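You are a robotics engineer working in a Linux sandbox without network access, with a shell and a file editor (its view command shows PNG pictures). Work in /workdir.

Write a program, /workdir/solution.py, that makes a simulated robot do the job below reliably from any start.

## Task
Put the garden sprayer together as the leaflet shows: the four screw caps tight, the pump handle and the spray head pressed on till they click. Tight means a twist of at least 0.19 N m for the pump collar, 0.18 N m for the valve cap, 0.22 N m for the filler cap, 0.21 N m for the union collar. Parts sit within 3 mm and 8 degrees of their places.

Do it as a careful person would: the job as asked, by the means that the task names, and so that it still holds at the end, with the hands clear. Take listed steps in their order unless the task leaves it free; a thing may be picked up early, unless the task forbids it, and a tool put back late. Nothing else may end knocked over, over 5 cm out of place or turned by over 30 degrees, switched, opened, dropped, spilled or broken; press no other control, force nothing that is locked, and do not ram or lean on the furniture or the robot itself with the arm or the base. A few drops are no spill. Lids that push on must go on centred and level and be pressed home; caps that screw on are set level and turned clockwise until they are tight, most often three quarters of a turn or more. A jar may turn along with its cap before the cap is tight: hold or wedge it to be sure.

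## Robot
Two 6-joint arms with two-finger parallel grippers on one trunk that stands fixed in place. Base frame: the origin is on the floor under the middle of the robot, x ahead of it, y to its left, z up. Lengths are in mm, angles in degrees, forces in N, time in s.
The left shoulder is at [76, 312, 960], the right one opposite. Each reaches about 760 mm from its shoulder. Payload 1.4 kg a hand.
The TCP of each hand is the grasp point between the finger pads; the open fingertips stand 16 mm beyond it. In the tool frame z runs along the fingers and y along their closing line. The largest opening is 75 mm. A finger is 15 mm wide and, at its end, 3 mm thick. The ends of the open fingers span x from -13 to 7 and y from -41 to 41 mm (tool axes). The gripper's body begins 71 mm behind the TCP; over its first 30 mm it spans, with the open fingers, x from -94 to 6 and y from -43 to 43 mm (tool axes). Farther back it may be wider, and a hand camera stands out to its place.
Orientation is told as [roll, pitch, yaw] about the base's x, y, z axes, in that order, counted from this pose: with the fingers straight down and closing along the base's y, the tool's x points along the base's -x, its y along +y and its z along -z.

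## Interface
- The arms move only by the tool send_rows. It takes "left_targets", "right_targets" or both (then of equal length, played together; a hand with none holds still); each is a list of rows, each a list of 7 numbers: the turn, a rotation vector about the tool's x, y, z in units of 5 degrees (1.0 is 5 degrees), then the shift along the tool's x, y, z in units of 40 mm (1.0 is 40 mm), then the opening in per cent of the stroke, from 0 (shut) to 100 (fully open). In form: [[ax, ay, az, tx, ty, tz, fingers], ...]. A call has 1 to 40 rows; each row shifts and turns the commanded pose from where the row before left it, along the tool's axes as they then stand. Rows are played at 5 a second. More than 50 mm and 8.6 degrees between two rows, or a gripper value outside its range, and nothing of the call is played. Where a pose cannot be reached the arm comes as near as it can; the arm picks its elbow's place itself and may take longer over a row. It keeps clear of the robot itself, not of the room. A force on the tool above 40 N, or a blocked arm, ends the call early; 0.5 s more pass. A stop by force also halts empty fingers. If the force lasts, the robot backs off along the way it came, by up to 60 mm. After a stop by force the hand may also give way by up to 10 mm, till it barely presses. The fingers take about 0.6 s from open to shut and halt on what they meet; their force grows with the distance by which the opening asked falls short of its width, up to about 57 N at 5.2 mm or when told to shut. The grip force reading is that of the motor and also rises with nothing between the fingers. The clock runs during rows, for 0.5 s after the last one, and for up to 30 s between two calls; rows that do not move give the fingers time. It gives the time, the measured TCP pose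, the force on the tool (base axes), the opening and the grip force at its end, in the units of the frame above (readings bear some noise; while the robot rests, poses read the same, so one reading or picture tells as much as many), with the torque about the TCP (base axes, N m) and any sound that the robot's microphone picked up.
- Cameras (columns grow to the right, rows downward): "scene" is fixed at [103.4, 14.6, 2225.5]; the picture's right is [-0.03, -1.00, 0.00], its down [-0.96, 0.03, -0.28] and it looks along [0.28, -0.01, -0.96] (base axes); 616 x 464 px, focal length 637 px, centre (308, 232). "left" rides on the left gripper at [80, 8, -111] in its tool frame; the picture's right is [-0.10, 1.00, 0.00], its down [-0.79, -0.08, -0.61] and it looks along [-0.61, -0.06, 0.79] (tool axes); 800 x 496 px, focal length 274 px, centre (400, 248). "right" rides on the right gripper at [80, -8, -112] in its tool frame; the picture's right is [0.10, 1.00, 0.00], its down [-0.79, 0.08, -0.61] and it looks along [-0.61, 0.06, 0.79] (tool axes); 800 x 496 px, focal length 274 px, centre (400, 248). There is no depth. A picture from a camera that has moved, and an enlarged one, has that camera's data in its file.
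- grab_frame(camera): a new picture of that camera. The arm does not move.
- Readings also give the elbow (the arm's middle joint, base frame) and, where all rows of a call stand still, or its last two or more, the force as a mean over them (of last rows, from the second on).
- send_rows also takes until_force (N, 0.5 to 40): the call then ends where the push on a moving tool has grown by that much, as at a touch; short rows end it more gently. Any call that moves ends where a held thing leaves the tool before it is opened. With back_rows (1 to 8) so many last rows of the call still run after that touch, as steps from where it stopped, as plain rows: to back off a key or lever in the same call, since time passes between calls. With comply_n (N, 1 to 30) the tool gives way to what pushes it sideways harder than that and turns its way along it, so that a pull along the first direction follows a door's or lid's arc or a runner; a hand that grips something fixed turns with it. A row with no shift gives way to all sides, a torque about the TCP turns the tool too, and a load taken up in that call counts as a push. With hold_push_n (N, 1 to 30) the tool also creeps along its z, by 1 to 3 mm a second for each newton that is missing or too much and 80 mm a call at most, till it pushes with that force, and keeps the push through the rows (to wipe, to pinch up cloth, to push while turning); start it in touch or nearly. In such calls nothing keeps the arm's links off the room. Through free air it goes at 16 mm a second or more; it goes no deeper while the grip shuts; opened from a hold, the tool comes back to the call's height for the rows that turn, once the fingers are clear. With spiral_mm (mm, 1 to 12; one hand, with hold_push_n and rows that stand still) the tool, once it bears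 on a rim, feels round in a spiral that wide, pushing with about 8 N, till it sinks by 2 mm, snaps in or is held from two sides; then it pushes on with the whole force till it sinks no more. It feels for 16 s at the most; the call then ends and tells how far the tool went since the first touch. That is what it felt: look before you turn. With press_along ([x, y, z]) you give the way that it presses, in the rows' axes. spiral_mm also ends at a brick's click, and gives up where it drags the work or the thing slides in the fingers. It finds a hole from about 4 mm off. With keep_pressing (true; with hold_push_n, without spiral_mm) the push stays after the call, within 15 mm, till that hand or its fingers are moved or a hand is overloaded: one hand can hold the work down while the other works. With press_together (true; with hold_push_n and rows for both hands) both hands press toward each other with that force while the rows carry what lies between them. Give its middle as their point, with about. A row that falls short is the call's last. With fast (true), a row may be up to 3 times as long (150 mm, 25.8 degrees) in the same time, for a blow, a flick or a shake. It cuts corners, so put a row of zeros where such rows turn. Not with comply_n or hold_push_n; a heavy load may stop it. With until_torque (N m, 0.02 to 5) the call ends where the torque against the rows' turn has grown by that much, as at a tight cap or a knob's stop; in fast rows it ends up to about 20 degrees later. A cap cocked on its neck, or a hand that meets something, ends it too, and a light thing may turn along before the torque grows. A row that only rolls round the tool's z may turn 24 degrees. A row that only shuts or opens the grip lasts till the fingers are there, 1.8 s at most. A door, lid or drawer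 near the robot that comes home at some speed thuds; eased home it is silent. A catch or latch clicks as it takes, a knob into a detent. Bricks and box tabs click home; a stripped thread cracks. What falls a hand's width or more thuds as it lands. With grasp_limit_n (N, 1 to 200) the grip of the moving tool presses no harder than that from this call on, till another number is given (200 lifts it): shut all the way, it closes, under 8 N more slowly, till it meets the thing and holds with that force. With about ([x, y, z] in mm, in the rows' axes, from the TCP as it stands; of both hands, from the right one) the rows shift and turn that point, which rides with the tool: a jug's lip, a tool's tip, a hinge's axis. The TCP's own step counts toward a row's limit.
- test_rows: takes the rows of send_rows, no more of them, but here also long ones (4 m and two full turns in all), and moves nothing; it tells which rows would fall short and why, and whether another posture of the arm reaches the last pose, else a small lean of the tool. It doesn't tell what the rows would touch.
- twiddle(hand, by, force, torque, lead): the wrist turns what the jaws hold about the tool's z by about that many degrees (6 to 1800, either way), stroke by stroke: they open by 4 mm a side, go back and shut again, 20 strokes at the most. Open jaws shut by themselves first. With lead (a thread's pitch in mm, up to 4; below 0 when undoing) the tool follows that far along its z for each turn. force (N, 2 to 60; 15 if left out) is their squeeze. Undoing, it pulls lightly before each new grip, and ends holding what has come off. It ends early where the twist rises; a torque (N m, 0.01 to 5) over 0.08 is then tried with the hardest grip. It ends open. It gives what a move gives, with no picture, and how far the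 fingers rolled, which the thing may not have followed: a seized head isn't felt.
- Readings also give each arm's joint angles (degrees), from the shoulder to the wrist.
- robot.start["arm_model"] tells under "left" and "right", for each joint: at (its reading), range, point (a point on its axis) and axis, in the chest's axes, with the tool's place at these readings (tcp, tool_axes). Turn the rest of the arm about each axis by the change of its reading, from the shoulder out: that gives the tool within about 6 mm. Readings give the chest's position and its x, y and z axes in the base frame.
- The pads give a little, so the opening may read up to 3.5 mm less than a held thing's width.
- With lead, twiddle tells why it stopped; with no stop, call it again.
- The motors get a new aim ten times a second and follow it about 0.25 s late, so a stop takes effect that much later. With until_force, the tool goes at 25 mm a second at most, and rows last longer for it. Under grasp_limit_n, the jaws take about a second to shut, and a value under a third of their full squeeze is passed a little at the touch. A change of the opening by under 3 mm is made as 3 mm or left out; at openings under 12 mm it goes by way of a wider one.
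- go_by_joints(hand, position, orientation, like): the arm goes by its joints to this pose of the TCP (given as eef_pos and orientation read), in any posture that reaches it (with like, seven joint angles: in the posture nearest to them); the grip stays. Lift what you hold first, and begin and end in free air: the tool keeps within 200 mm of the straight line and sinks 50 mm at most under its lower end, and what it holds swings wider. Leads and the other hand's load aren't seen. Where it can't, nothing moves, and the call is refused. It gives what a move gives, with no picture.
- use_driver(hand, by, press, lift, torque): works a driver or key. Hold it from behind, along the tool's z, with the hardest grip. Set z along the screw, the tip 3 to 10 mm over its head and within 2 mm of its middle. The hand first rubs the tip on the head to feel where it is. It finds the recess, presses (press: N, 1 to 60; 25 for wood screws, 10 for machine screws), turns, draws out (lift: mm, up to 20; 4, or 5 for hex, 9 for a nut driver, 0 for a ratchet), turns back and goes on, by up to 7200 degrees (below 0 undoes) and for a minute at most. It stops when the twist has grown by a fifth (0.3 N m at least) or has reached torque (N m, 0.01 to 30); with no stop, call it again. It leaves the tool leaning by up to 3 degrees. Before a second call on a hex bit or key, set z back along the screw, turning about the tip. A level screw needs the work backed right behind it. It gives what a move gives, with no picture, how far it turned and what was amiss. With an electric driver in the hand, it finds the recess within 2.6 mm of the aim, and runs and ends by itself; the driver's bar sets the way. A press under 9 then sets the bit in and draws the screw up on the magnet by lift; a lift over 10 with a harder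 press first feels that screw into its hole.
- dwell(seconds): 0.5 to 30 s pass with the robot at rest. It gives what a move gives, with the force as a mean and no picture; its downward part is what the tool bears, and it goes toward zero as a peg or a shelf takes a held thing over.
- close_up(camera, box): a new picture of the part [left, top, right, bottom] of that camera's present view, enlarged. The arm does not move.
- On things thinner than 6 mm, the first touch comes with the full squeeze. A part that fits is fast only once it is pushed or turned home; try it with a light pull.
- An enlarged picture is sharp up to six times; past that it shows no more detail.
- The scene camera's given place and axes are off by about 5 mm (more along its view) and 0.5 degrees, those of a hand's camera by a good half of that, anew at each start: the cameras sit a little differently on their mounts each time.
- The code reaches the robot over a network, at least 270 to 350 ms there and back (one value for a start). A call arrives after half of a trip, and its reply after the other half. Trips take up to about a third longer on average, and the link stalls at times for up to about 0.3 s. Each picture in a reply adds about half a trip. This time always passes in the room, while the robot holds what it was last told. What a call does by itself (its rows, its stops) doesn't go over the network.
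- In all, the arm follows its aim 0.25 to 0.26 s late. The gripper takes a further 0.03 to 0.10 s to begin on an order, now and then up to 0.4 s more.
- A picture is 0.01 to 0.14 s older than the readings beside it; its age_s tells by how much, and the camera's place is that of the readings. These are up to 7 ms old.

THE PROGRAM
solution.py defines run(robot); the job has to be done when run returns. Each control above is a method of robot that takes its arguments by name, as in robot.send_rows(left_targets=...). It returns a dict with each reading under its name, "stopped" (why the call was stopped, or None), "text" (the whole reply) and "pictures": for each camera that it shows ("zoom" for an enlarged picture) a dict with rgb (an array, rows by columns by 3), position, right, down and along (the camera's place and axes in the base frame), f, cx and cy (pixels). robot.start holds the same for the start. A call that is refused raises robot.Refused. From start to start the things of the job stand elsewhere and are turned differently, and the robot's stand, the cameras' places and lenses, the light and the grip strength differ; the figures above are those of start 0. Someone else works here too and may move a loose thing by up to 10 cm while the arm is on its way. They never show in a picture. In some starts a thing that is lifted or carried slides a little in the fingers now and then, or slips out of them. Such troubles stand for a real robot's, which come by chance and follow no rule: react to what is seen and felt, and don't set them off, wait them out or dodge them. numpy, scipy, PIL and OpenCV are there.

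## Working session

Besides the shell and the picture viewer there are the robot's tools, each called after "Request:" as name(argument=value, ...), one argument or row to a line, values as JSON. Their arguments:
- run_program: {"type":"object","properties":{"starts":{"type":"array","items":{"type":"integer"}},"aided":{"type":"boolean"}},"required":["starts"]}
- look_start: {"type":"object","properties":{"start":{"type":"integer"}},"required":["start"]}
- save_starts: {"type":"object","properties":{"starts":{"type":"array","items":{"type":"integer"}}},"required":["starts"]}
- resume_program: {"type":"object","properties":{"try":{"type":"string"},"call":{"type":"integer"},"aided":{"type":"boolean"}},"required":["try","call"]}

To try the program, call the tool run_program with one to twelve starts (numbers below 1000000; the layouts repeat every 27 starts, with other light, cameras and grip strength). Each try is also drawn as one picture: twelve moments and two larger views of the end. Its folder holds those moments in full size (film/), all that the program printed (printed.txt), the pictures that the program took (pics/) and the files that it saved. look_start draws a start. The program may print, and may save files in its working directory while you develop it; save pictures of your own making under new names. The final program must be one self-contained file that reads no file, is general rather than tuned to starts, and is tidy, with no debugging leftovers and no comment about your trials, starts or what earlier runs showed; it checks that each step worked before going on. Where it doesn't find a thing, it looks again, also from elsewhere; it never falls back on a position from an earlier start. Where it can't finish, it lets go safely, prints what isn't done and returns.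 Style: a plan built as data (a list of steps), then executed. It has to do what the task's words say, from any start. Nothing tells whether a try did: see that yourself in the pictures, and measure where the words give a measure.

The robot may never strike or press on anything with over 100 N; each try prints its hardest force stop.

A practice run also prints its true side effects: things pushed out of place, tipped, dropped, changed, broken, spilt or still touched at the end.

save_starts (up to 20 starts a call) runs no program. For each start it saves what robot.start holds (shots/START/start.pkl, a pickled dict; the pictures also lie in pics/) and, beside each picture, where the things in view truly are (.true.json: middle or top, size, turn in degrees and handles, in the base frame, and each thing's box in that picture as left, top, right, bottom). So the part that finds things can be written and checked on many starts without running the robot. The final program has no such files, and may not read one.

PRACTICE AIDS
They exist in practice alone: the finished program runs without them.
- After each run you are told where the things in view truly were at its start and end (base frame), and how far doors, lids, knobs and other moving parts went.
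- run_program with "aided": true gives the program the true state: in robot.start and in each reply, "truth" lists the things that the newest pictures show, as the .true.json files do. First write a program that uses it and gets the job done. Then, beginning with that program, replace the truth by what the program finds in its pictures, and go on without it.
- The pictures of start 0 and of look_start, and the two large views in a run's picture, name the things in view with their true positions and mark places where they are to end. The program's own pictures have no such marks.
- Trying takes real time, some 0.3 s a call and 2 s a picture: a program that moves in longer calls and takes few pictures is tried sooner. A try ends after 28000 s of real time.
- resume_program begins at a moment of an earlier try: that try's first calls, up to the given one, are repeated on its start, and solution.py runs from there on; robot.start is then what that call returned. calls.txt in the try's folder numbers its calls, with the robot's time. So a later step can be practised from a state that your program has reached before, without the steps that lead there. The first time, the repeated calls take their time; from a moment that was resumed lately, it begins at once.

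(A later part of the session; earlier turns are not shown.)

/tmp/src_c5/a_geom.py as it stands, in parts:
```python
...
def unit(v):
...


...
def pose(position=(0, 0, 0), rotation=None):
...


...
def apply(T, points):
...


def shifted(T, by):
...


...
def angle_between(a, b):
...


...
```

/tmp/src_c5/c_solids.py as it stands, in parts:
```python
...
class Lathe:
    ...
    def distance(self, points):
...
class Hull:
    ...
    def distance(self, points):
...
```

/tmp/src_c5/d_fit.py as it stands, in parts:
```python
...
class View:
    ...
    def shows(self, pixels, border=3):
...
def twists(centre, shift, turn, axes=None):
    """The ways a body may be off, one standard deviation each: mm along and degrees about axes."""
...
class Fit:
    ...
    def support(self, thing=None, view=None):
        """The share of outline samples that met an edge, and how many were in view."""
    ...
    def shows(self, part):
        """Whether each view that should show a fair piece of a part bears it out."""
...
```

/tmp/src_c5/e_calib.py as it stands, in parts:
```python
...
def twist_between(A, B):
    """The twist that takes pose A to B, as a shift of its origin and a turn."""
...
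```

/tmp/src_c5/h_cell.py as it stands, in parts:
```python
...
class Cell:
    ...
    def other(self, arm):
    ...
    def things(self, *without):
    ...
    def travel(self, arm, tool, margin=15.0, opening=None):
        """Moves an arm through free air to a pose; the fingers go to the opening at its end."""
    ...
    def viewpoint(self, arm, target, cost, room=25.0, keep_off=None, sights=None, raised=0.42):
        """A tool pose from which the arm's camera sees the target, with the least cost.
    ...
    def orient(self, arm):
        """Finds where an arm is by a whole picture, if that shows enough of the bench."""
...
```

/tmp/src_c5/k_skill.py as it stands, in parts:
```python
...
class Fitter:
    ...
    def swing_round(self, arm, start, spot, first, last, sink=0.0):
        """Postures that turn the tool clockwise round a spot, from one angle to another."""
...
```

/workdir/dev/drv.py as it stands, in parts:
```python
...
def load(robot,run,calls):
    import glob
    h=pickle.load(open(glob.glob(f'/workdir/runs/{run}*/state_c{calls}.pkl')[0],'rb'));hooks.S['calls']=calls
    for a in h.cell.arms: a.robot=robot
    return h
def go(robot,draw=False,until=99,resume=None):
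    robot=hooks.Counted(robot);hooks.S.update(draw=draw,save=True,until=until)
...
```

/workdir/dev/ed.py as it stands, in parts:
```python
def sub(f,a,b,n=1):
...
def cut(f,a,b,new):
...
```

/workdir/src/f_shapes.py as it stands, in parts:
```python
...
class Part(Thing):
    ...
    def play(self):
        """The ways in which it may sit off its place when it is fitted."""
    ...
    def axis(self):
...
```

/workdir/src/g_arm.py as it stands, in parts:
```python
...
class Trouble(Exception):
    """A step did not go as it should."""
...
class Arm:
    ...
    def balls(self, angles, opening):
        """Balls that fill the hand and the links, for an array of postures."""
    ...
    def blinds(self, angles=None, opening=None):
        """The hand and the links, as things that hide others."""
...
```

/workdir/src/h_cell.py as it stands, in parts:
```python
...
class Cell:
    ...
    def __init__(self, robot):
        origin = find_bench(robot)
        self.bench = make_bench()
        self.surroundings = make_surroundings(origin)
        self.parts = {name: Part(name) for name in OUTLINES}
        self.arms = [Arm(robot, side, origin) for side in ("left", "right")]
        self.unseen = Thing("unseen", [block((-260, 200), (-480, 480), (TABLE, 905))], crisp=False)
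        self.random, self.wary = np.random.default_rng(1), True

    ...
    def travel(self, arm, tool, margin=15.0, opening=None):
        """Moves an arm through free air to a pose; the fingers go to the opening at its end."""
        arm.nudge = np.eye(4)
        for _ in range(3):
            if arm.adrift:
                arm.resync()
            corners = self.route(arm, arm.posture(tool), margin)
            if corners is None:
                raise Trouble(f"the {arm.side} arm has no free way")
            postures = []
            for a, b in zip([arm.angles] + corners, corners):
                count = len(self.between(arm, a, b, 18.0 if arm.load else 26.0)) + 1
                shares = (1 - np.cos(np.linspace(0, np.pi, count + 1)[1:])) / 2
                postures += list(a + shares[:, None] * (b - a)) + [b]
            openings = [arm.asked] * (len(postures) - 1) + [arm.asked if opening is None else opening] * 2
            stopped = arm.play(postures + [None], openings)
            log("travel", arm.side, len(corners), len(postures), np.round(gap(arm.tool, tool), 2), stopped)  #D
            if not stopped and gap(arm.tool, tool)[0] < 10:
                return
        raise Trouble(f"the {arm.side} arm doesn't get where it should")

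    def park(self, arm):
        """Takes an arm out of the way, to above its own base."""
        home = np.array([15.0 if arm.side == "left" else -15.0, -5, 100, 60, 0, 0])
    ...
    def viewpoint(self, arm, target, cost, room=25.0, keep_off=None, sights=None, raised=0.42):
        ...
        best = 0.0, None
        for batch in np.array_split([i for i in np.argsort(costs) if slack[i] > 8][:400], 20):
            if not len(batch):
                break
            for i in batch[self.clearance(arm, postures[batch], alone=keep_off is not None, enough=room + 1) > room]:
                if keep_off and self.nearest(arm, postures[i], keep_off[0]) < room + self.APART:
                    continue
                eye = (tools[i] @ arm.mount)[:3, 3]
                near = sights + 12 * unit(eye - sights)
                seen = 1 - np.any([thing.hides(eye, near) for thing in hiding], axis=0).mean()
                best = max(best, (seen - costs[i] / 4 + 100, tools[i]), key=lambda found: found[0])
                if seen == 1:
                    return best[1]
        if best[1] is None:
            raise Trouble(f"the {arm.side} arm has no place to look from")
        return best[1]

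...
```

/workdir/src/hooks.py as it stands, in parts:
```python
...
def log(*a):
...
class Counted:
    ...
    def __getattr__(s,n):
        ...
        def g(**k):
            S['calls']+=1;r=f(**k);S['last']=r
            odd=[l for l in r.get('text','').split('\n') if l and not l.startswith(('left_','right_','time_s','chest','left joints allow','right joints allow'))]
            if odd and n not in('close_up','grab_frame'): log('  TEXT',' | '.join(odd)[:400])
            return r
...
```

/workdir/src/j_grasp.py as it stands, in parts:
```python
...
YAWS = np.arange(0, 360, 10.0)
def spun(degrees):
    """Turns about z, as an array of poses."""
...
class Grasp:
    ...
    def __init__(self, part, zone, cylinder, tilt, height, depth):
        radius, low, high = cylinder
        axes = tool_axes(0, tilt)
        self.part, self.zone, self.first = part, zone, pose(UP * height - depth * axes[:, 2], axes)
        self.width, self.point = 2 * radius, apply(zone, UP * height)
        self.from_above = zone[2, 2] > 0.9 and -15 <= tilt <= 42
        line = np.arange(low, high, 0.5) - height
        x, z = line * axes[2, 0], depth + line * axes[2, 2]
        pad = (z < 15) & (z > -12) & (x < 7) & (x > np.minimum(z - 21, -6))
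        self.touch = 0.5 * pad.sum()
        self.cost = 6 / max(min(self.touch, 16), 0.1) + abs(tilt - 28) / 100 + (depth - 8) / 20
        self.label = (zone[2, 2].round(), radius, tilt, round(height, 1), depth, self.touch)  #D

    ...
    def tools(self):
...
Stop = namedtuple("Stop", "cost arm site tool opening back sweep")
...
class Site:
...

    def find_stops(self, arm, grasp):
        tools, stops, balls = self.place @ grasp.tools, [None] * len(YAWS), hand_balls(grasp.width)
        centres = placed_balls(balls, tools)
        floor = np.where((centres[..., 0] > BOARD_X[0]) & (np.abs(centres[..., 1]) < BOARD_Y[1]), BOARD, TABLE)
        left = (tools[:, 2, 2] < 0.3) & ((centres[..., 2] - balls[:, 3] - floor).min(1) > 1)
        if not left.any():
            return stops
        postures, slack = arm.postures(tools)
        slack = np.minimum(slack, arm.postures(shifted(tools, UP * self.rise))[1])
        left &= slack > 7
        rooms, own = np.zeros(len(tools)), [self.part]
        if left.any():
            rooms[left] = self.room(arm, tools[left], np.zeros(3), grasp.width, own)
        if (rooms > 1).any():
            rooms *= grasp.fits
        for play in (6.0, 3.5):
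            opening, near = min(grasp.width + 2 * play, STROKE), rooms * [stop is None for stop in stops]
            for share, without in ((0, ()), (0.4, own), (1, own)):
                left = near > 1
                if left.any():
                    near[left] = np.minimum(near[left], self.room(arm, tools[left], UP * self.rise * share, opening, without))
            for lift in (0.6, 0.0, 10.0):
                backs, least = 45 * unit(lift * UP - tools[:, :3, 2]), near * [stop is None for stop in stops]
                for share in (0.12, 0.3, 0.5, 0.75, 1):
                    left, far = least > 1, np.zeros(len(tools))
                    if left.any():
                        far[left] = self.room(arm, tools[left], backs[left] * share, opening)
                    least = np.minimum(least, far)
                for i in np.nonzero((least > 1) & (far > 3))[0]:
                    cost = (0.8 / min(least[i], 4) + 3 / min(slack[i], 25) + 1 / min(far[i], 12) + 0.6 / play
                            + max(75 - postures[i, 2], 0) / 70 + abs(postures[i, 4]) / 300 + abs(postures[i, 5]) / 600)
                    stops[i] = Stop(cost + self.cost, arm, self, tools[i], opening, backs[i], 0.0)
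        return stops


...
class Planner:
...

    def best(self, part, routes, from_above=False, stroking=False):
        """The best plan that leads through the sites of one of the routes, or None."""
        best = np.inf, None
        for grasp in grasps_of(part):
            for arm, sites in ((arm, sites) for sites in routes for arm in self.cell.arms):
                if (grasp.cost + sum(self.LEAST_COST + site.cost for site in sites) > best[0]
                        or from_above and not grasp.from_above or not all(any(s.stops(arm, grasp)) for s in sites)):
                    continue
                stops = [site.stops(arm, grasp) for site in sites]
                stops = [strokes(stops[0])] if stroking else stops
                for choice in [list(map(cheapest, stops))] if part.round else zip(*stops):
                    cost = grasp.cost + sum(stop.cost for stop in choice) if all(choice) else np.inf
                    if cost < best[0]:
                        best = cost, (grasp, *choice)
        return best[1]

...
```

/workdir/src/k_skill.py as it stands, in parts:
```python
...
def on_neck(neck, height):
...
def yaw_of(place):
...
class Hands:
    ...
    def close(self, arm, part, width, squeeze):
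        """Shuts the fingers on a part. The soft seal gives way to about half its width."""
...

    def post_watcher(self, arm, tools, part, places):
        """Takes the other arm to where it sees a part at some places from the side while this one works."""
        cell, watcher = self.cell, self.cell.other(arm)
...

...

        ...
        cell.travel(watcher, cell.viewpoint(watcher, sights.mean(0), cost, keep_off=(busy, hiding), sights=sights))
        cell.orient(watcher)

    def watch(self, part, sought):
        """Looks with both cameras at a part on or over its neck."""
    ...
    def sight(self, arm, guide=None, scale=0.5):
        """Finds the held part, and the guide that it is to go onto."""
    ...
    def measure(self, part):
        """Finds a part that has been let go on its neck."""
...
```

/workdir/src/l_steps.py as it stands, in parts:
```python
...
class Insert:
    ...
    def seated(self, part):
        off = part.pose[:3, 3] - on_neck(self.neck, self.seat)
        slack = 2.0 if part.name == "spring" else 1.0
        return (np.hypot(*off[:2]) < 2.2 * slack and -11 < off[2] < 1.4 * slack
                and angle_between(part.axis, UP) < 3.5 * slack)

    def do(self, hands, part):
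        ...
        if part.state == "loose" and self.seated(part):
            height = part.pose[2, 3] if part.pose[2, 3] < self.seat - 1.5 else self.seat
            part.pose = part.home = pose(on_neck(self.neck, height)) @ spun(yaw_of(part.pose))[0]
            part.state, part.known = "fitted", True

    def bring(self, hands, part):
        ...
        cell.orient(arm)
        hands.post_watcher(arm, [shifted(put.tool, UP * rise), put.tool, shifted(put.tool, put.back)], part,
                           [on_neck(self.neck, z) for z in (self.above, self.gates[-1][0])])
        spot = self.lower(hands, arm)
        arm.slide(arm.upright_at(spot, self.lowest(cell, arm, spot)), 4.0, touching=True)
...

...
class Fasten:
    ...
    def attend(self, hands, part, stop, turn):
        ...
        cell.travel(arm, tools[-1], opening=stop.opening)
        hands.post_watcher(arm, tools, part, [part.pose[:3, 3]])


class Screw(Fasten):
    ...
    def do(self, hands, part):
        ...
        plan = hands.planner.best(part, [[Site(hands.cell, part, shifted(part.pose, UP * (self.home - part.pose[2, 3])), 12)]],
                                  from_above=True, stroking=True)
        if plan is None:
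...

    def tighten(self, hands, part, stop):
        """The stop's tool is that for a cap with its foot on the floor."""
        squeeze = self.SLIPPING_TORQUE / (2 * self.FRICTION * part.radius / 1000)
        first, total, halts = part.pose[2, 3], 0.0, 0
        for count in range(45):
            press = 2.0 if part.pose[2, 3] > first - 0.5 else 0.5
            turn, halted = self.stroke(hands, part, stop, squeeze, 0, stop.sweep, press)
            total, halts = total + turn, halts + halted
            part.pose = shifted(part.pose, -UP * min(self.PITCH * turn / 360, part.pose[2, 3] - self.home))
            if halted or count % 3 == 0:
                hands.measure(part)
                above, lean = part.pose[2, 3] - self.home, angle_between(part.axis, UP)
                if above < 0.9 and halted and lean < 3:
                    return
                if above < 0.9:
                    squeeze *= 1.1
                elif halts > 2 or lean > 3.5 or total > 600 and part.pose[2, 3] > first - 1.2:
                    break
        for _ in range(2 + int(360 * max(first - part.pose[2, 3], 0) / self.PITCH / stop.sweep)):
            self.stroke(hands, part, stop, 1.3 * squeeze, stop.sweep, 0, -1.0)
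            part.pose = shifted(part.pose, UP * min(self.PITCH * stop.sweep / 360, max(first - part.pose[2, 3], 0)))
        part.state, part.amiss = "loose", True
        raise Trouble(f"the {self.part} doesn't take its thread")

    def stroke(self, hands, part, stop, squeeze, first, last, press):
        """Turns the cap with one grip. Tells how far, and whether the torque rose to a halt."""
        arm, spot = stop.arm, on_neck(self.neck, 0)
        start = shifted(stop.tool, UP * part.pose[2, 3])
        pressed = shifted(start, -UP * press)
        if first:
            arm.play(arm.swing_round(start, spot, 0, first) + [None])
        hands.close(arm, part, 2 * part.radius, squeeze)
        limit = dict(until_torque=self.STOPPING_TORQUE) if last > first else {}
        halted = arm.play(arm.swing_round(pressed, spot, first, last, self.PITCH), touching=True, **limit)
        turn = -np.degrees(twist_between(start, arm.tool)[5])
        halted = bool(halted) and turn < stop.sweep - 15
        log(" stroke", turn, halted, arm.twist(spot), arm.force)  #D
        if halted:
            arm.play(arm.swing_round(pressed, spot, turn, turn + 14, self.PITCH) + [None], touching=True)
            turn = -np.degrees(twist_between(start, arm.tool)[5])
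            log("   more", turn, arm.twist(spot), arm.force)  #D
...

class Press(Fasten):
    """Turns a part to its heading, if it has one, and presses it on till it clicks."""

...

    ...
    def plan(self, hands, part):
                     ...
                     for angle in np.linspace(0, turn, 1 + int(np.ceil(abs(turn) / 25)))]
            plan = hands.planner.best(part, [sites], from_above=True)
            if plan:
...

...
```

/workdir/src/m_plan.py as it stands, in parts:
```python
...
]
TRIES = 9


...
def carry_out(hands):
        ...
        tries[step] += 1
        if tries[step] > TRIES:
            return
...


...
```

```bash
cd /workdir; grep -n "STEP\|TROUBLE\|TEXT\|blocked" runs/024_start2/log.txt | cut -c1-220 | head -70
```

```text
159:[ 137  62 c99] STEP 0 fit the sieve
197:[ 175  70 c134] STEP 1 fit the seal
230:[ 212  77 c164] STEP 2 fit the pin
262:[ 244  85 c193] STEP 3 fit the dip tube
290:[ 276  91 c218] STEP 4 fit the spring
326:[ 313 100 c251] STEP 5 fit the barrel
359:[ 350 107 c283] STEP 6 fit the riser
391:[ 383 114 c312] STEP 7 fit the rod
423:[ 418 124 c338]  blocked at 873.0
428:[ 438 127 c346] STEP 8 fit the bush
476:[ 495 139 c389]  blocked at 873.0
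481:[ 511 141 c397] STEP 9 fit the filler cap
510:[ 542 148 c423] STEP 10 screw the filler cap tight
569:[ 661 157 c491]   TEXT stopped in row 11 (right hand): the torque grew by the amount asked; the commanded pose is now the measured one
574:[ 668 159 c497] STEP 11 fit the valve cap
623:[ 722 170 c544] STEP 12 screw the valve cap tight
685:[ 846 180 c616]   TEXT stopped in row 6 (right hand): the torque grew by the amount asked; the commanded pose is now the measured one
746:[1021 184 c723] TROUBLE screw the valve cap tight : the valve cap doesn't take its thread
747:[1022 184 c725] STEP 11 fit the valve cap
767:[1044 186 c744] TROUBLE fit the valve cap : the right arm doesn't get where it should
768:[1062 186 c747]   TEXT stops so far: 1, the hardest at 40 N | stopped in row 34 (right hand): the force on the tool passed its limit at 40 N (the readings are from after the stop); the commanded pose is now the measu
769:[1065 186 c748]   TEXT stops so far: 1, the hardest at 40 N
771:[1067 186 c749]   TEXT stops so far: 1, the hardest at 40 N
772:[1072 186 c750]   TEXT stops so far: 2, the hardest at 55 N | stopped in row 7 (right hand): the force on the tool passed its limit at 55 N (the readings are from after the stop); the commanded pose is now the measur
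773:[1075 186 c751]   TEXT stops so far: 2, the hardest at 55 N
775:[1077 186 c752]   TEXT stops so far: 2, the hardest at 55 N
776:[1082 186 c753]   TEXT stops so far: 3, the hardest at 55 N | stopped in row 6 (right hand): the force on the tool passed its limit at 53 N (the readings are from after the stop); the commanded pose is now the measur
777:[1085 186 c754]   TEXT stops so far: 3, the hardest at 55 N
779:[1087 186 c755]   TEXT stops so far: 3, the hardest at 55 N
780:[1092 186 c756]   TEXT stops so far: 4, the hardest at 60 N | stopped in row 6 (right hand): the force on the tool passed its limit at 60 N (the readings are from after the stop); the commanded pose is now the measur
781:[1095 186 c757]   TEXT stops so far: 4, the hardest at 60 N
783:[1097 186 c758]   TEXT stops so far: 4, the hardest at 60 N
784:[1101 186 c759]   TEXT stops so far: 5, the hardest at 63 N | stopped in row 6 (right hand): the force on the tool passed its limit at 63 N (the readings are from after the stop); the commanded pose is now the measur
785:[1104 186 c760]   TEXT stops so far: 5, the hardest at 63 N
787:[1106 186 c761]   TEXT stops so far: 5, the hardest at 63 N
788:[1111 186 c762]   TEXT stops so far: 6, the hardest at 63 N | stopped in row 6 (right hand): the force on the tool passed its limit at 53 N (the readings are from after the stop); the commanded pose is now the measur
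789:[1114 186 c763]   TEXT stops so far: 6, the hardest at 63 N
791:[1117 186 c764]   TEXT stops so far: 6, the hardest at 63 N
792:[1122 186 c765]   TEXT stops so far: 7, the hardest at 63 N | stopped in row 6 (right hand): the force on the tool passed its limit at 53 N (the readings are from after the stop); the commanded pose is now the measur
793:[1125 186 c766]   TEXT stops so far: 7, the hardest at 63 N
795:[1127 186 c767]   TEXT stops so far: 7, the hardest at 63 N
796:[1133 186 c768]   TEXT stops so far: 8, the hardest at 63 N | stopped in row 6 (right hand): the force on the tool passed its limit at 55 N (the readings are from after the stop); the commanded pose is now the measur
797:[1137 186 c769]   TEXT stops so far: 8, the hardest at 63 N
799:[1139 186 c770]   TEXT stops so far: 8, the hardest at 63 N
800:[1145 186 c771]   TEXT stops so far: 9, the hardest at 63 N | stopped in row 6 (right hand): the force on the tool passed its limit at 58 N (the readings are from after the stop); the commanded pose is now the measur
801:[1148 186 c772]   TEXT stops so far: 9, the hardest at 63 N
803:[1148 186 c772] STEP 11 fit the valve cap
805:[1159 190 c773]   TEXT stops so far: 9, the hardest at 63 N
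806:[1165 190 c774]   TEXT stops so far: 10, the hardest at 63 N | stopped in row 8 (right hand): the force on the tool passed its limit at 40 N (the readings are from after the stop); the commanded pose is now the measu
807:[1169 190 c775]   TEXT stops so far: 10, the hardest at 63 N
809:[1171 190 c776]   TEXT stops so far: 10, the hardest at 63 N
810:[1175 190 c777]   TEXT stops so far: 10, the hardest at 63 N
816:[1178 191 c779] TROUBLE fit the valve cap : the valve cap isn't where it was
817:[1186 191 c780]   TEXT stops so far: 11, the hardest at 63 N | stopped in row 15 (right hand): the force on the tool passed its limit at 49 N (the readings are from after the stop); the commanded pose is now the meas
818:[1188 191 c781]   TEXT stops so far: 11, the hardest at 63 N
820:[1190 191 c782]   TEXT stops so far: 11, the hardest at 63 N
821:[1195 191 c783]   TEXT stops so far: 12, the hardest at 63 N | stopped in row 8 (right hand): the force on the tool passed its limit at 51 N (the readings are from after the stop); the commanded pose is now the measu
822:[1197 191 c784]   TEXT stops so far: 12, the hardest at 63 N
824:[1200 191 c785]   TEXT stops so far: 12, the hardest at 63 N
825:[1205 191 c786]   TEXT stops so far: 13, the hardest at 63 N | stopped in row 8 (right hand): the force on the tool passed its limit at 49 N (the readings are from after the stop); the commanded pose is now the measu
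826:[1208 191 c787]   TEXT stops so far: 13, the hardest at 63 N
828:[1210 191 c788]   TEXT stops so far: 13, the hardest at 63 N
829:[1216 191 c789]   TEXT stops so far: 14, the hardest at 63 N | stopped in row 8 (right hand): the force on the tool passed its limit at 46 N (the readings are from after the stop); the commanded pose is now the measu
830:[1220 191 c790]   TEXT stops so far: 14, the hardest at 63 N
832:[1223 191 c791]   TEXT stops so far: 14, the hardest at 63 N
833:[1230 191 c792]   TEXT stops so far: 15, the hardest at 63 N | stopped in row 9 (right hand): the force on the tool passed its limit at 45 N (the readings are from after the stop); the commanded pose is now the measu
834:[1234 191 c793]   TEXT stops so far: 15, the hardest at 63 N
836:[1235 191 c794]   TEXT stops so far: 15, the hardest at 63 N
837:[1241 191 c795]   TEXT stops so far: 16, the hardest at 63 N | stopped in row 9 (right hand): the force on the tool passed its limit at 45 N (the readings are from after the stop); the commanded pose is now the measu
838:[1245 191 c796]   TEXT stops so far: 16, the hardest at 63 N
```

View /workdir/runs/024_start2/film.png

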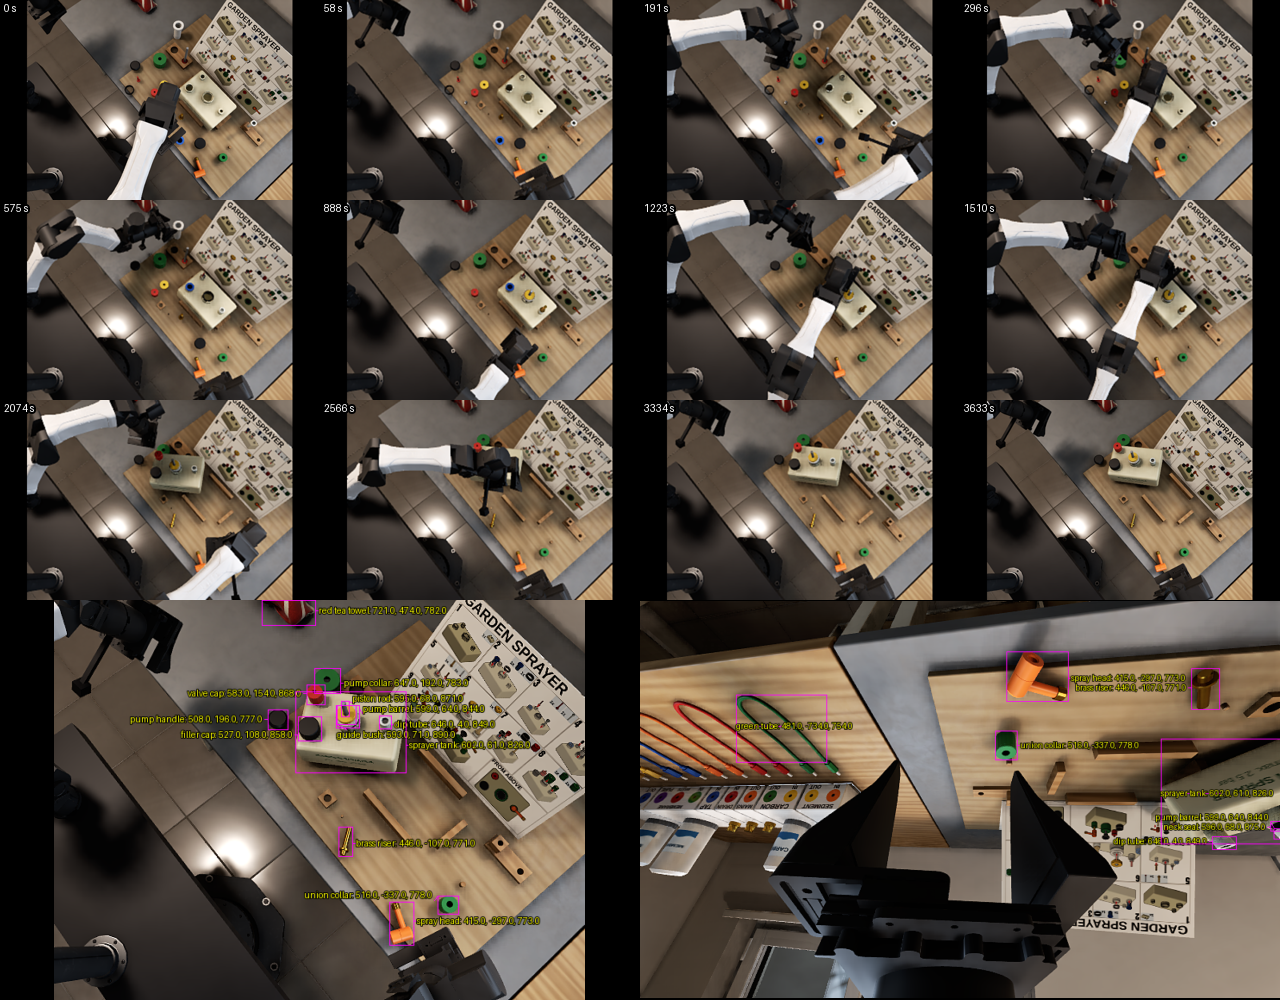

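```bash
cd /workdir; sed -n '510,767p' runs/024_start2/log.txt | grep -v "gripped\|pic \|approach\|orient" | sed -E 's/^\[ *[0-9]+ +[0-9]+ (c[0-9]+)\]/\1/; s/ +/ /g; s/([0-9]\.[0-9]{2})[0-9]+/\1/g' | grep -v "travel.*False" | cut -c1-150 | awk '/stroke/{n++; if(n%3 && $4!="True")next}{print}'
```

```text
c423 STEP 10 screw the filler cap tight
c423 screw filler cap right (1.0, 21.95, 42, 11.7, 8, 20.5) 70.0 [ 19.74 44.54 60.19 38.28 26.31 -29.05]
c430 look filler cap (0.96, 138) [ 0.96 1.66 -0.42] 0.27 nudge (0.70, 0.47)
c433 look filler cap (0.96, 139) [-0.13 -0.11 0.2 ] 0.2 nudge (1.59, 0.46)
c434 at grasp [ 0.34 0.41 -1.27 -0.11 -0.01 0.02]
c439 measure filler cap (0.90, 178) [ -0.12 0.29 850.53] 0.27 0.0
c444 stroke 68.48 False 0.14 [-2.9 -1.9 0.1]
c450 measure filler cap (0.94, 184) [ -0.01 0.28 848.74] 0.41 -0.0
c455 stroke 69.08 False 0.08 [-1.1 -0.3 0.7]
c461 measure filler cap (0.89, 179) [ 0.06 0.46 846.93] 0.33 -0.0
c466 stroke 68.54 False 0.08 [-2.2 -2.5 -0.1]
c472 measure filler cap (0.93, 175) [ 0.06 0.45 845.18] 0.25 -0.0
c477 stroke 68.34 False 0.05 [-1.8 -1.7 0.6]
c483 measure filler cap (0.91, 177) [ -0.1 0.29 843.48] 0.38 -0.0
c488 stroke 68.17 False 0.12 [-2.8 -1.5 0. ]
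c491 TEXT stopped in row 11 (right hand): the torque grew by the amount asked; the commanded pose is now the measured one
c491 stroke 51.73 True -0.26 [1.7 1.3 2.4]
c492 more 60.75 0.6 [-0.2 -2.6 0.3]
c495 measure filler cap (0.93, 171) [ 0.05 0.64 841.87] 0.11 -0.0
c497 STEP 11 fit the valve cap
c497 valve cap right (1.0, 15.9, 50, 18.0, 8, 16.0) 0.51 28 [ 40.01 39.72 98.54 -10.28 -0.42 3.75]
c502 look valve cap (1.0, 107) [ 1.23 -1. 0.39] 0.5 nudge (1.88, 0.15)
c505 look valve cap (0.96, 116) [ 0.01 1.2 -0.13] 0.22 nudge (0.72, 0.47)
c507 at grasp [ 0.57 -0.75 0.65 0.2 -0.16 -0.18]
c515 sight (0.89, 136) (0.93, 63) off [ -3.35 0.08 898.92] guide [-0.05 -0.19] lean [ 0.55 -2.51] F [ 5.4 2.3 -0.7] hand [16.04 0.28 17.57]
c521 sight (0.82, 145) (0.91, 47) off [ -0.66 -1.67 890.91] guide [-0.02 -0.13] lean [-0.17 -0.09] F [0.8 0.8 1.5] hand [15.92 0.21 17.51]
c527 sight (0.86, 136) (0.94, 52) off [ 0.62 0.64 892.86] guide [ 0.07 -0.21] lean [-0.41 0.22] F [-0.2 -0.1 0.8] hand [15.88 0.36 17.66]
c533 sight (0.84, 135) (0.93, 47) off [ 0.42 0.25 891.46] guide [ 0.08 -0.2 ] lean [ 0.19 -0.2 ] F [-1.9 -0.5 0.5] hand [15.9 0.33 17.69]
c539 sight (0.93, 132) None off [ 0.01 1.22 859.72] guide None lean [0.55 1.3 ] F [-2.7 -0.9 0.3] hand [15.83 0.16 18.04]
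c544 measure valve cap (0.96, 181) [ -0.07 -0.27 853.59] 0.17 38.29
c544 STEP 12 screw the valve cap tight
c544 screw valve cap right (1.0, 15.9, 42, 9.0, 8, 25.0) 50.0 [ 18.57 61.65 29.44 48.96 21.19 -21.64]
c551 look valve cap (0.97, 126) [ 0.9 1.02 -0.06] 0.68 nudge (0.30, 0.17)
c554 look valve cap (0.97, 79) [-0.19 -0.2 0.23] 0.48 nudge (1.52, 0.17)
c554 at grasp [ 0.57 -0.34 -0.74 0.24 -0.63 -0.14]
c559 measure valve cap (0.59, 93) [ 2.11 -1.34 854.83] 0.84 -0.0
c561 stroke 48.71 False 0.08 [-4.9 -3.1 0.4]
c570 measure valve cap (0.87, 107) [ 0.63 -0.34 851.99] 0.28 0.0
c572 stroke 49.23 False 0.08 [-5.4 -2.6 0.9]
c581 measure valve cap (0.95, 105) [ 0.7 -0.21 850.77] 0.17 0.0
c583 stroke 49.0 False 0.08 [-5.3 -3.6 1.5]
c592 measure valve cap (0.93, 91) [ 0.66 -0.47 849.49] 0.24 0.0
c594 stroke 48.95 False 0.08 [-3.4 -3. -0.3]
c603 measure valve cap (0.93, 81) [ 0.65 -0.28 848.28] 0.41 -0.01
c605 stroke 49.31 False 0.09 [-5.1 -4.2 2. ]
c614 measure valve cap (0.97, 49) [ 0.81 -0.43 847.04] 0.93 -0.02
c616 TEXT stopped in row 6 (right hand): the torque grew by the amount asked; the commanded pose is now the measured one
c616 stroke 28.11 True -0.1 [2.7 2. 0.1]
c617 more 40.43 0.17 [3. 0.1 0.3]
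c620 measure valve cap (0.88, 78) [ 0.48 -0.23 846.67] 0.82 -0.01
c628 measure valve cap (0.94, 77) [ 0.82 -0.39 845.86] 0.9 -0.02
c630 stroke 49.14 False 0.07 [-3.4 -1.2 1.6]
c639 measure valve cap (0.76, 55) [ 1.98 -1.18 845.25] 6.23 -0.05
c642 stroke 1.76 False -0.04 [-4. -2. -1.7]
c654 stroke 1.02 False -0.11 [-4.2 -1.3 -1.3]
c666 stroke 1.29 False -0.07 [-5. -2. -2.8]
c678 stroke 1.68 False -0.14 [-5.1 -1.7 -4.7]
c690 stroke 1.37 False -0.02 [-3.7 -0.4 1.1]
c702 stroke 1.29 False -0.07 [-5.4 -2.2 -1. ]
c714 stroke 1.06 False -0.11 [-5.4 -2.3 -0.2]
c723 TROUBLE screw the valve cap tight : the valve cap doesn't take its thread
c725 STEP 11 fit the valve cap
c725 valve cap right (1.0, 15.9, 60, 14.0, 8, 19.0) 0.56 28 [ 25.54 45.14 77.77 -10.32 -12.89 11. ]
c730 look valve cap (0.69, 83) [1.33 1.93 0.27] 0.74 nudge (0.72, 0.15)
c733 look valve cap (0.96, 31) [-0.4 -0.17 0.44] 1.55 nudge (0.93, 0.23)
c736 at grasp [-0.88 0.08 -1.2 -0.06 -0.06 -0.02]
c744 TROUBLE fit the valve cap : the right arm doesn't get where it should
```

```bash
cd /workdir; grep -n "pic" runs/024_start2/log.txt | grep "c559\|c639\|c614\|c548\|c551"; cat > dev/pic.py <<'E'
import sys,cv2,glob,numpy as np
d=glob.glob('/workdir/runs/%s*/dbg'%sys.argv[1])[0];ims=[cv2.imread('%s/%03d.jpg'%(d,int(n))) for n in sys.argv[2:]]
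ims=[cv2.resize(i,None,fx=.7,fy=.7,interpolation=cv2.INTER_AREA) for i in ims];tiles=[]
for i in ims: tiles+=[i[:,k:k+560] for k in range(0,i.shape[1],560)]
tiles+=[0*tiles[0]]*(len(tiles)%2)
cv2.imwrite('/tmp/a.jpg',np.vstack([np.hstack(tiles[i:i+2]) for i in range(0,len(tiles),2)]),[1,88])
E
python dev/pic.py 024 $(grep "pic" runs/024_start2/log.txt | grep "c559\|c639" | awk '{print $NF}')
```

```text
629:[ 727 171 c548]   pic 152 
633:[ 730 172 c551]   pic 154 
642:[ 740 174 c559]   pic 156 
682:[ 839 180 c614]   pic 161 
702:[ 889 184 c639]   pic 164 
```

View /tmp/a.jpg

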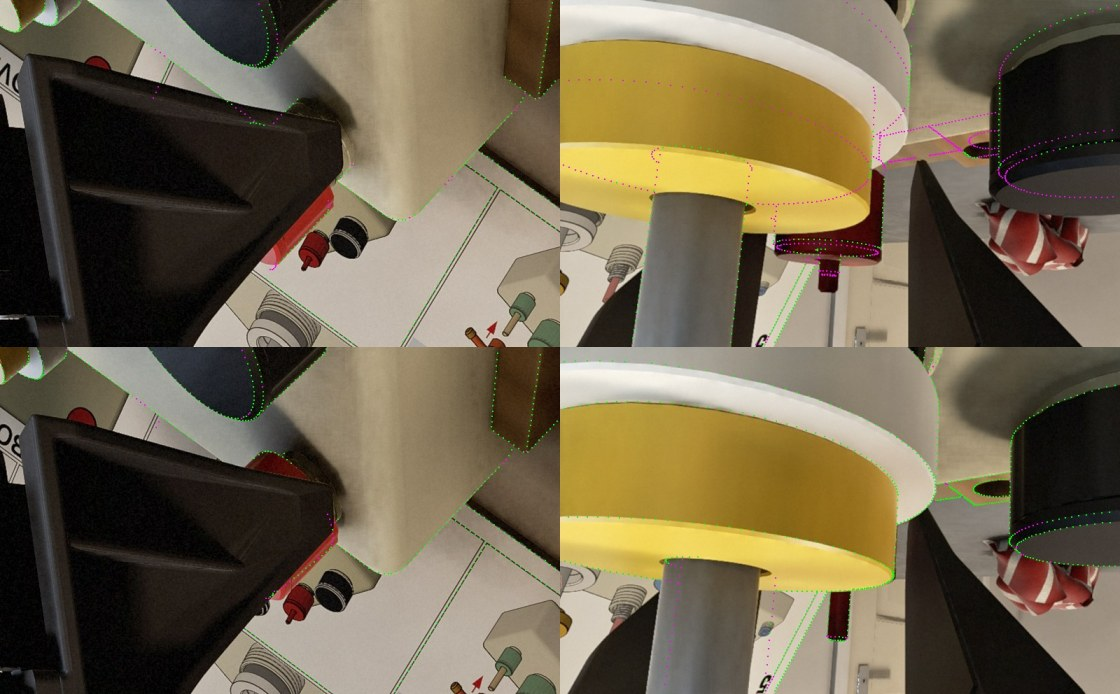

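```bash
cd /workdir/dev; python - <<'E'
from ed import *
# line of sight in the stops' cost
sub('src/j_grasp.py','''        self.from_above = zone[2, 2] > 0.9 and -15 <= tilt <= 42
''','''        self.lean = angle_between(self.zone[:3, :3] @ axes[:, 2], -UP) if zone[2, 2] > 0.9 else 180.0
''')
sub('src/j_grasp.py','''    def best(self, part, routes, from_above=False, stroking=False):
        """The best plan that leads through the sites of one of the routes, or None."""''','''    def best(self, part, routes, most_lean=180.0, stroking=False):
        """The best plan that leads through the sites of one of the routes, or None.

        The most lean is that of the tool from the part's axis.
        """''')
sub('src/j_grasp.py',"or from_above and not grasp.from_above or not","or grasp.lean > most_lean or not")
sub('src/j_grasp.py','''    def find_stops(self, arm, grasp):''','''    def dimness(self, arm, tools, point):
        """How far other things come into the hand camera's line of sight to a point, from 0 to 1."""
        eyes = (tools @ arm.mount)[:, None, :3, 3]
        line = (eyes + np.linspace(0.2, 0.8, 8)[:, None] * (point - eyes)).reshape(-1, 3)
        rooms = np.min([thing.distance(line, 10.0) for thing in self.cell.things(self.part)], axis=0)
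        return np.clip(1 - rooms.reshape(len(tools), -1).min(1) / 10, 0, 1)

    def find_stops(self, arm, grasp):''')
sub('src/j_grasp.py','''        if (rooms > 1).any():
            rooms *= grasp.fits
''','''        if not (rooms > 1).any():
            return stops
        rooms, dimness = rooms * grasp.fits, self.dimness(arm, tools, apply(self.place, grasp.point))
''')
sub('src/j_grasp.py',"Stop(cost + self.cost, arm,","Stop(cost + 0.6 * dimness[i] + self.cost, arm,")
# watcher
cut('src/k_skill.py','    def post_watcher','        cell.orient(watcher)','''    def post_watcher(self, arm, tools, part, place, height):
        """Takes the other arm to where it sees a part from the side, and its neck at a height.

        The working arm is to go through the tool poses; at the first, the part is at the place.
        """
        cell, watcher = self.cell, self.cell.other(arm)
        postures = arm.postures(np.array(tools))[0]
        busy = arm.balls(postures, STROKE).reshape(-1, 4)
        across = unit(np.cross(UP, place[:3, 3] - (tools[0] @ arm.mount)[:3, 3]))

        def cost(sight, distance, postures):
            return 1.2 * (1 - np.abs(sight @ across)) + np.abs(sight[:, 2] + 0.4) + distance / 600

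        hiding = cell.things(part) + arm.blinds(postures[0], arm.opening)
        ring = (part.radius + 3) * spun(YAWS[::3])[:, :3, 0] + [*place[:2, 3], height + 4]
        sights = np.vstack([apply(place, part.outposts[:24]), ring])
        cell.travel(watcher, cell.viewpoint(watcher, sights.mean(0), cost, keep_off=(busy, hiding), sights=sights))
''')
sub('src/h_cell.py','''                near = sights + 12 * unit(eye - sights)
''','''                near = sights + (12 if keep_off is None else 2) * unit(eye - sights)
''')
sub('src/h_cell.py','''                if seen == 1:
                    return best[1]
''','''                if best[0] >= 101 - costs[i] / 4:
                    return best[1]
''')
sub('src/l_steps.py','''        hands.post_watcher(arm, [shifted(put.tool, UP * rise), put.tool, shifted(put.tool, put.back)], part,
                           [on_neck(self.neck, z) for z in (self.above, self.gates[-1][0])])
''','''        tools = [shifted(put.tool, shift) for shift in (UP * (rise - 9), UP * rise, 0 * UP, put.back)]
        hands.post_watcher(arm, tools, part, tools[0] @ arm.in_hand, self.gates[-1][0])
''')
sub('src/l_steps.py',"hands.post_watcher(arm, tools, part, [part.pose[:3, 3]])","hands.post_watcher(arm, tools, part, part.pose, part.pose[2, 3] - 4)")
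sub('src/l_steps.py','''        slack = 2.0 if part.name == "spring" else 1.0
        return (np.hypot(*off[:2]) < 2.2 * slack and -11 < off[2] < 1.4 * slack
                and angle_between(part.axis, UP) < 3.5 * slack)
''','''        slack = 2.5 if part.name == "spring" or part.clicked or off[2] < -1.5 else 1.0
        return (np.hypot(*off[:2]) < 2.2 * slack and -13 < off[2] < 1.4 * slack
                and angle_between(part.axis, UP) < 3.5 * slack)
''')
sub('src/l_steps.py',"from_above=True, stroking=True)","most_lean=61, stroking=True)")
sub('src/l_steps.py',"[sites], from_above=True)","[sites], most_lean=43)")
cut('src/l_steps.py','    def tighten(self','class Press','''    def tighten(self, hands, part, stop):
        """The stop's tool is that for a cap with its foot on the floor."""
        squeeze = self.SLIPPING_TORQUE / (2 * self.FRICTION * part.radius / 1000)
        start, total, jams, twists_ = part.home[2, 3], 0.0, 0, [0.1]
        for count in range(60):
            press = 0.5 if part.pose[2, 3] < start - 1.0 else 2.0 + total / 400
            turn, twist = self.stroke(hands, part, stop, squeeze, 0, stop.sweep, press)
            hard = twist - np.median(twists_) > 0.25
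            total, jams, twists_ = total + turn, (jams + 1) * hard, twists_ + [twist] * (not hard)
            above = self.follow(hands, part, -turn, hard or count % 3 == 0) - self.home
            if hard and above < 0.9 or jams > 1 and above < 2.5:
                return
            if above < 0.4:
                squeeze *= 1.1
            if jams > 2:
                self.turn_back(hands, part, stop, 1.3 * squeeze, start)
                raise Trouble(f"the {self.part} binds on its thread")
            if total > 700 and part.pose[2, 3] > start - 0.7:
                part.state, part.amiss = "loose", True
                break
        raise Trouble(f"the {self.part} doesn't take its thread")

    def follow(self, hands, part, turn, look):
        """The cap's height after an anticlockwise turn: by the thread's pitch, or by a look at it."""
        height = np.clip(part.pose[2, 3] + self.PITCH * turn / 360, self.home, part.home[2, 3] + 1)
        part.pose = pose(on_neck(self.neck, height))
        if look:
            fit = hands.watch(part, [(part, twists(part.centre, [0.5, 0.5, 1.2], [0.7, 0.7, 0]))])
            log("  cap", fit.support(part), part.pose[:3, 3] - on_neck(self.neck, 0), angle_between(part.axis, UP))  #D
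            if fit.support(part)[0] < 0.3:
                hands.measure(part)
            part.pose = pose(on_neck(self.neck, part.pose[2, 3] if fit.shows(part) else height))
        return part.pose[2, 3]

    def turn_back(self, hands, part, stop, squeeze, start):
        """Unscrews the cap to where its thread begins, and leaves it there."""
        for _ in range(2 + int(360 * (start - part.pose[2, 3]) / self.PITCH / stop.sweep)):
            self.stroke(hands, part, stop, squeeze, stop.sweep, 0, 0.0)
            self.follow(hands, part, stop.sweep, True)

    def stroke(self, hands, part, stop, squeeze, first, last, press):
        """Turns the cap with one grip, and a little on if the torque rises. Tells the turn and the torque."""
        arm, spot = stop.arm, on_neck(self.neck, 0)
        start = shifted(stop.tool, UP * part.pose[2, 3])
        pressed = shifted(start, -UP * press)
        if first:
            arm.play(arm.swing_round(start, spot, 0, first) + [None])
        hands.close(arm, part, 2 * part.radius, squeeze)
        limit = dict(until_torque=self.STOPPING_TORQUE) if last > first else {}
        halted = arm.play(arm.swing_round(pressed, spot, first, last, self.PITCH), touching=True, **limit)
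        turn, twist = -np.degrees(twist_between(start, arm.tool)[5]), min(arm.twist(spot), 0.2)
        log(" stroke", turn, bool(halted), arm.twist(spot), arm.force)  #D
        if halted and turn < stop.sweep - 14:
            arm.play(arm.swing_round(pressed, spot, turn, turn + 14, self.PITCH) + [None], touching=True)
            turn, twist = -np.degrees(twist_between(start, arm.tool)[5]), arm.twist(spot)
            log("   more", turn, twist, arm.force)  #D
        back = arm.swing_round(start, spot, turn, 0)
        arm.play([None] * 2 + back + [None], [stop.opening] * (len(back) + 3))
        return turn, twist


''')
sub('src/l_steps.py','''            height = part.pose[2, 3] if part.pose[2, 3] < self.seat - 1.5 else self.seat
            part.pose = part.home = pose(on_neck(self.neck, height)) @ spun(yaw_of(part.pose))[0]
''','''            part.home = pose(on_neck(self.neck, self.seat)) @ spun(yaw_of(part.pose))[0]
            sunk = self.seat - part.pose[2, 3]
            part.pose = shifted(part.home, -UP * sunk * (sunk > 1.5))
''')
sub('src/h_cell.py','''            if not stopped and gap(arm.tool, tool)[0] < 10:
                return
''','''            if not stopped and gap(arm.tool, tool)[0] < 10:
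                return
            if "force on the tool" in str(stopped):
                self.knocks += 1
                break
''')
sub('src/h_cell.py',"self.random, self.wary = np.random.default_rng(1), True","self.random, self.wary, self.knocks = np.random.default_rng(1), True, 0")
sub('src/m_plan.py',"if tries[step] > TRIES:","if tries[step] > TRIES or hands.cell.knocks > KNOCKS:")
sub('src/m_plan.py',"TRIES = 9\n","TRIES, KNOCKS = 9, 3\n")
sub('dev/drv.py',"    for a in h.cell.arms: a.robot=robot\n","    for a in h.cell.arms: a.robot=robot\n    h.cell.knocks=0\n")
sub('src/hooks.py',"'left joints allow',","'left joints allow','stops so far',")
E
grep -n "travel" /workdir/runs/024_start2/log.txt | grep -v "False$" | head -3 | cut -c1-250
cat > /workdir/solution.py <<'E'
import sys; sys.path.insert(0,'/workdir/dev')
from drv import go
def run(robot): go(robot,draw=True,resume=('024',544))
E
cat > /workdir/dev/lg.sh <<'E'
#!/bin/bash
# lg.sh RUN [from-pattern] [width] [exclude]
f=$(ls -d /workdir/runs/$1*/log.txt | head -1)
grep -v "travel.*\(None\|False\)$\|calibrate\|fingers (\|approach\|orient\|gripped${4:+\\|$4}" $f | sed -E 's/([0-9]\.[0-9]{2})[0-9]+/\1/g; s/^\[ *[0-9]+ +[0-9]+ (c[0-9]+)\]/\1/; s/ +/ /g; s/\[ /[/g' | awk '/ pic [0-9]+ *$/{p=$3;next}{print $0 (p?" #" p:"");p=""}' | sed -n "/${2:-.}/,\$p" | cut -c1-${3:-160}
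E
```

```text
770:[1065 186 c748] travel right 3 33 [113.33  13.26] stopped in row 34 (right hand): the force on the tool passed its limit at 40 N (the readings are from after the stop); the commanded pose is now the measured one
774:[1075 186 c751] travel right 1 9 [112.77  13.75] stopped in row 7 (right hand): the force on the tool passed its limit at 55 N (the readings are from after the stop); the commanded pose is now the measured one
778:[1085 186 c754] travel right 1 9 [113.55  16.37] stopped in row 6 (right hand): the force on the tool passed its limit at 53 N (the readings are from after the stop); the commanded pose is now the measured one
```

Request:
resume_program(
  try="024_start2",
  call=544,
)

```text
start 2: the program ran to its end; ended at 2293 s after 437 calls; force stops 0; side effects: none; picture: runs/025_start2/film.png
truly, at the start (base frame, mm): neck seal middle [390.0, 118.0, 768.0], turned -114.0 degrees; pump barrel middle [722.0, 182.0, 808.0], turned -117.0 degrees; piston rod middle [660.0, 62.0, 832.0], turned -90.0 degrees; guide bush middle [519.0, 36.0, 770.0], turned 161.0 degrees; valve pin middle [448.0, 127.0, 786.0], turned -22.0 degrees; valve spring middle [408.0, 25.0, 772.0], turned 131.0 degrees; filler sieve middle [409.0, -188.0, 783.0], turned 19.0 degrees; dip tube middle [660.0, -323.0, 811.0], turned -90.0 degrees; brass riser middle [480.0, -118.0, 793.0], turned -87.0 degrees; pump collar middle [575.0, 132.0, 783.0], turned -90.0 degrees; pump handle middle [477.0, 184.0, 777.0], turned 94.0 degrees; valve cap middle [464.0, 35.0, 775.0], turned 100.0 degrees; filler cap middle [467.0, -249.0, 774.0], turned 2.0 degrees; union collar middle [497.0, -348.0, 778.0], turned 42.0 degrees; spray head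 middle [396.0, -311.0, 773.0], turned 68.0 degrees; sprayer tank middle [600.0, -133.0, 809.0], turned -90.0 degrees
truly, at the end (base frame, mm): piston rod middle [602.0, -132.0, 854.0], turned -103.0 degrees; valve pin middle [643.0, -56.0, 864.0], turned -48.0 degrees; brass riser middle [601.0, -208.0, 889.0], turned -105.0 degrees; pump collar middle [601.0, -132.0, 865.0], turned -114.0 degrees; pump handle middle [477.0, 184.0, 777.0], turned 94.0 degrees; valve cap middle [643.0, -56.0, 857.0], turned 65.0 degrees; filler cap middle [571.0, -56.0, 854.0], turned 15.0 degrees; union collar middle [601.0, -208.0, 860.0], turned 40.0 degrees; spray head middle [686.0, -241.0, 773.0], turned 56.0 degrees; sprayer tank middle [601.0, -132.0, 809.0], turned -90.0 degrees; red tea towel middle [721.0, 474.0, 782.0], its own corners [[674.0, 604.0, 751.0], [704.0, 445.0, 751.0], [769.0, 421.0, 757.0], [738.0, 540.0, 815.0]], 14% lying open; green tube middle [481.0, -734.0, 754.0]; garden sprayer board middle [645.0, -133.0, 773.0], turned -90.0 degrees; green plug middle [587.0, -704.0, 756.0], turned -90.0 degrees
fit the head: the head isn't seen on its neck
fit the head: the head can't be grasped
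fit the head: the head can't be grasped
fit the head: the head can't be grasped
fit the head: the head can't be grasped
fit the head: the head can't be grasped
fit the head: the head can't be grasped
fit the head: the head can't be grasped
fit the head: the head can't be grasped
['fit the head', 'press the head on', 'fit the handle', 'press the handle on']
```

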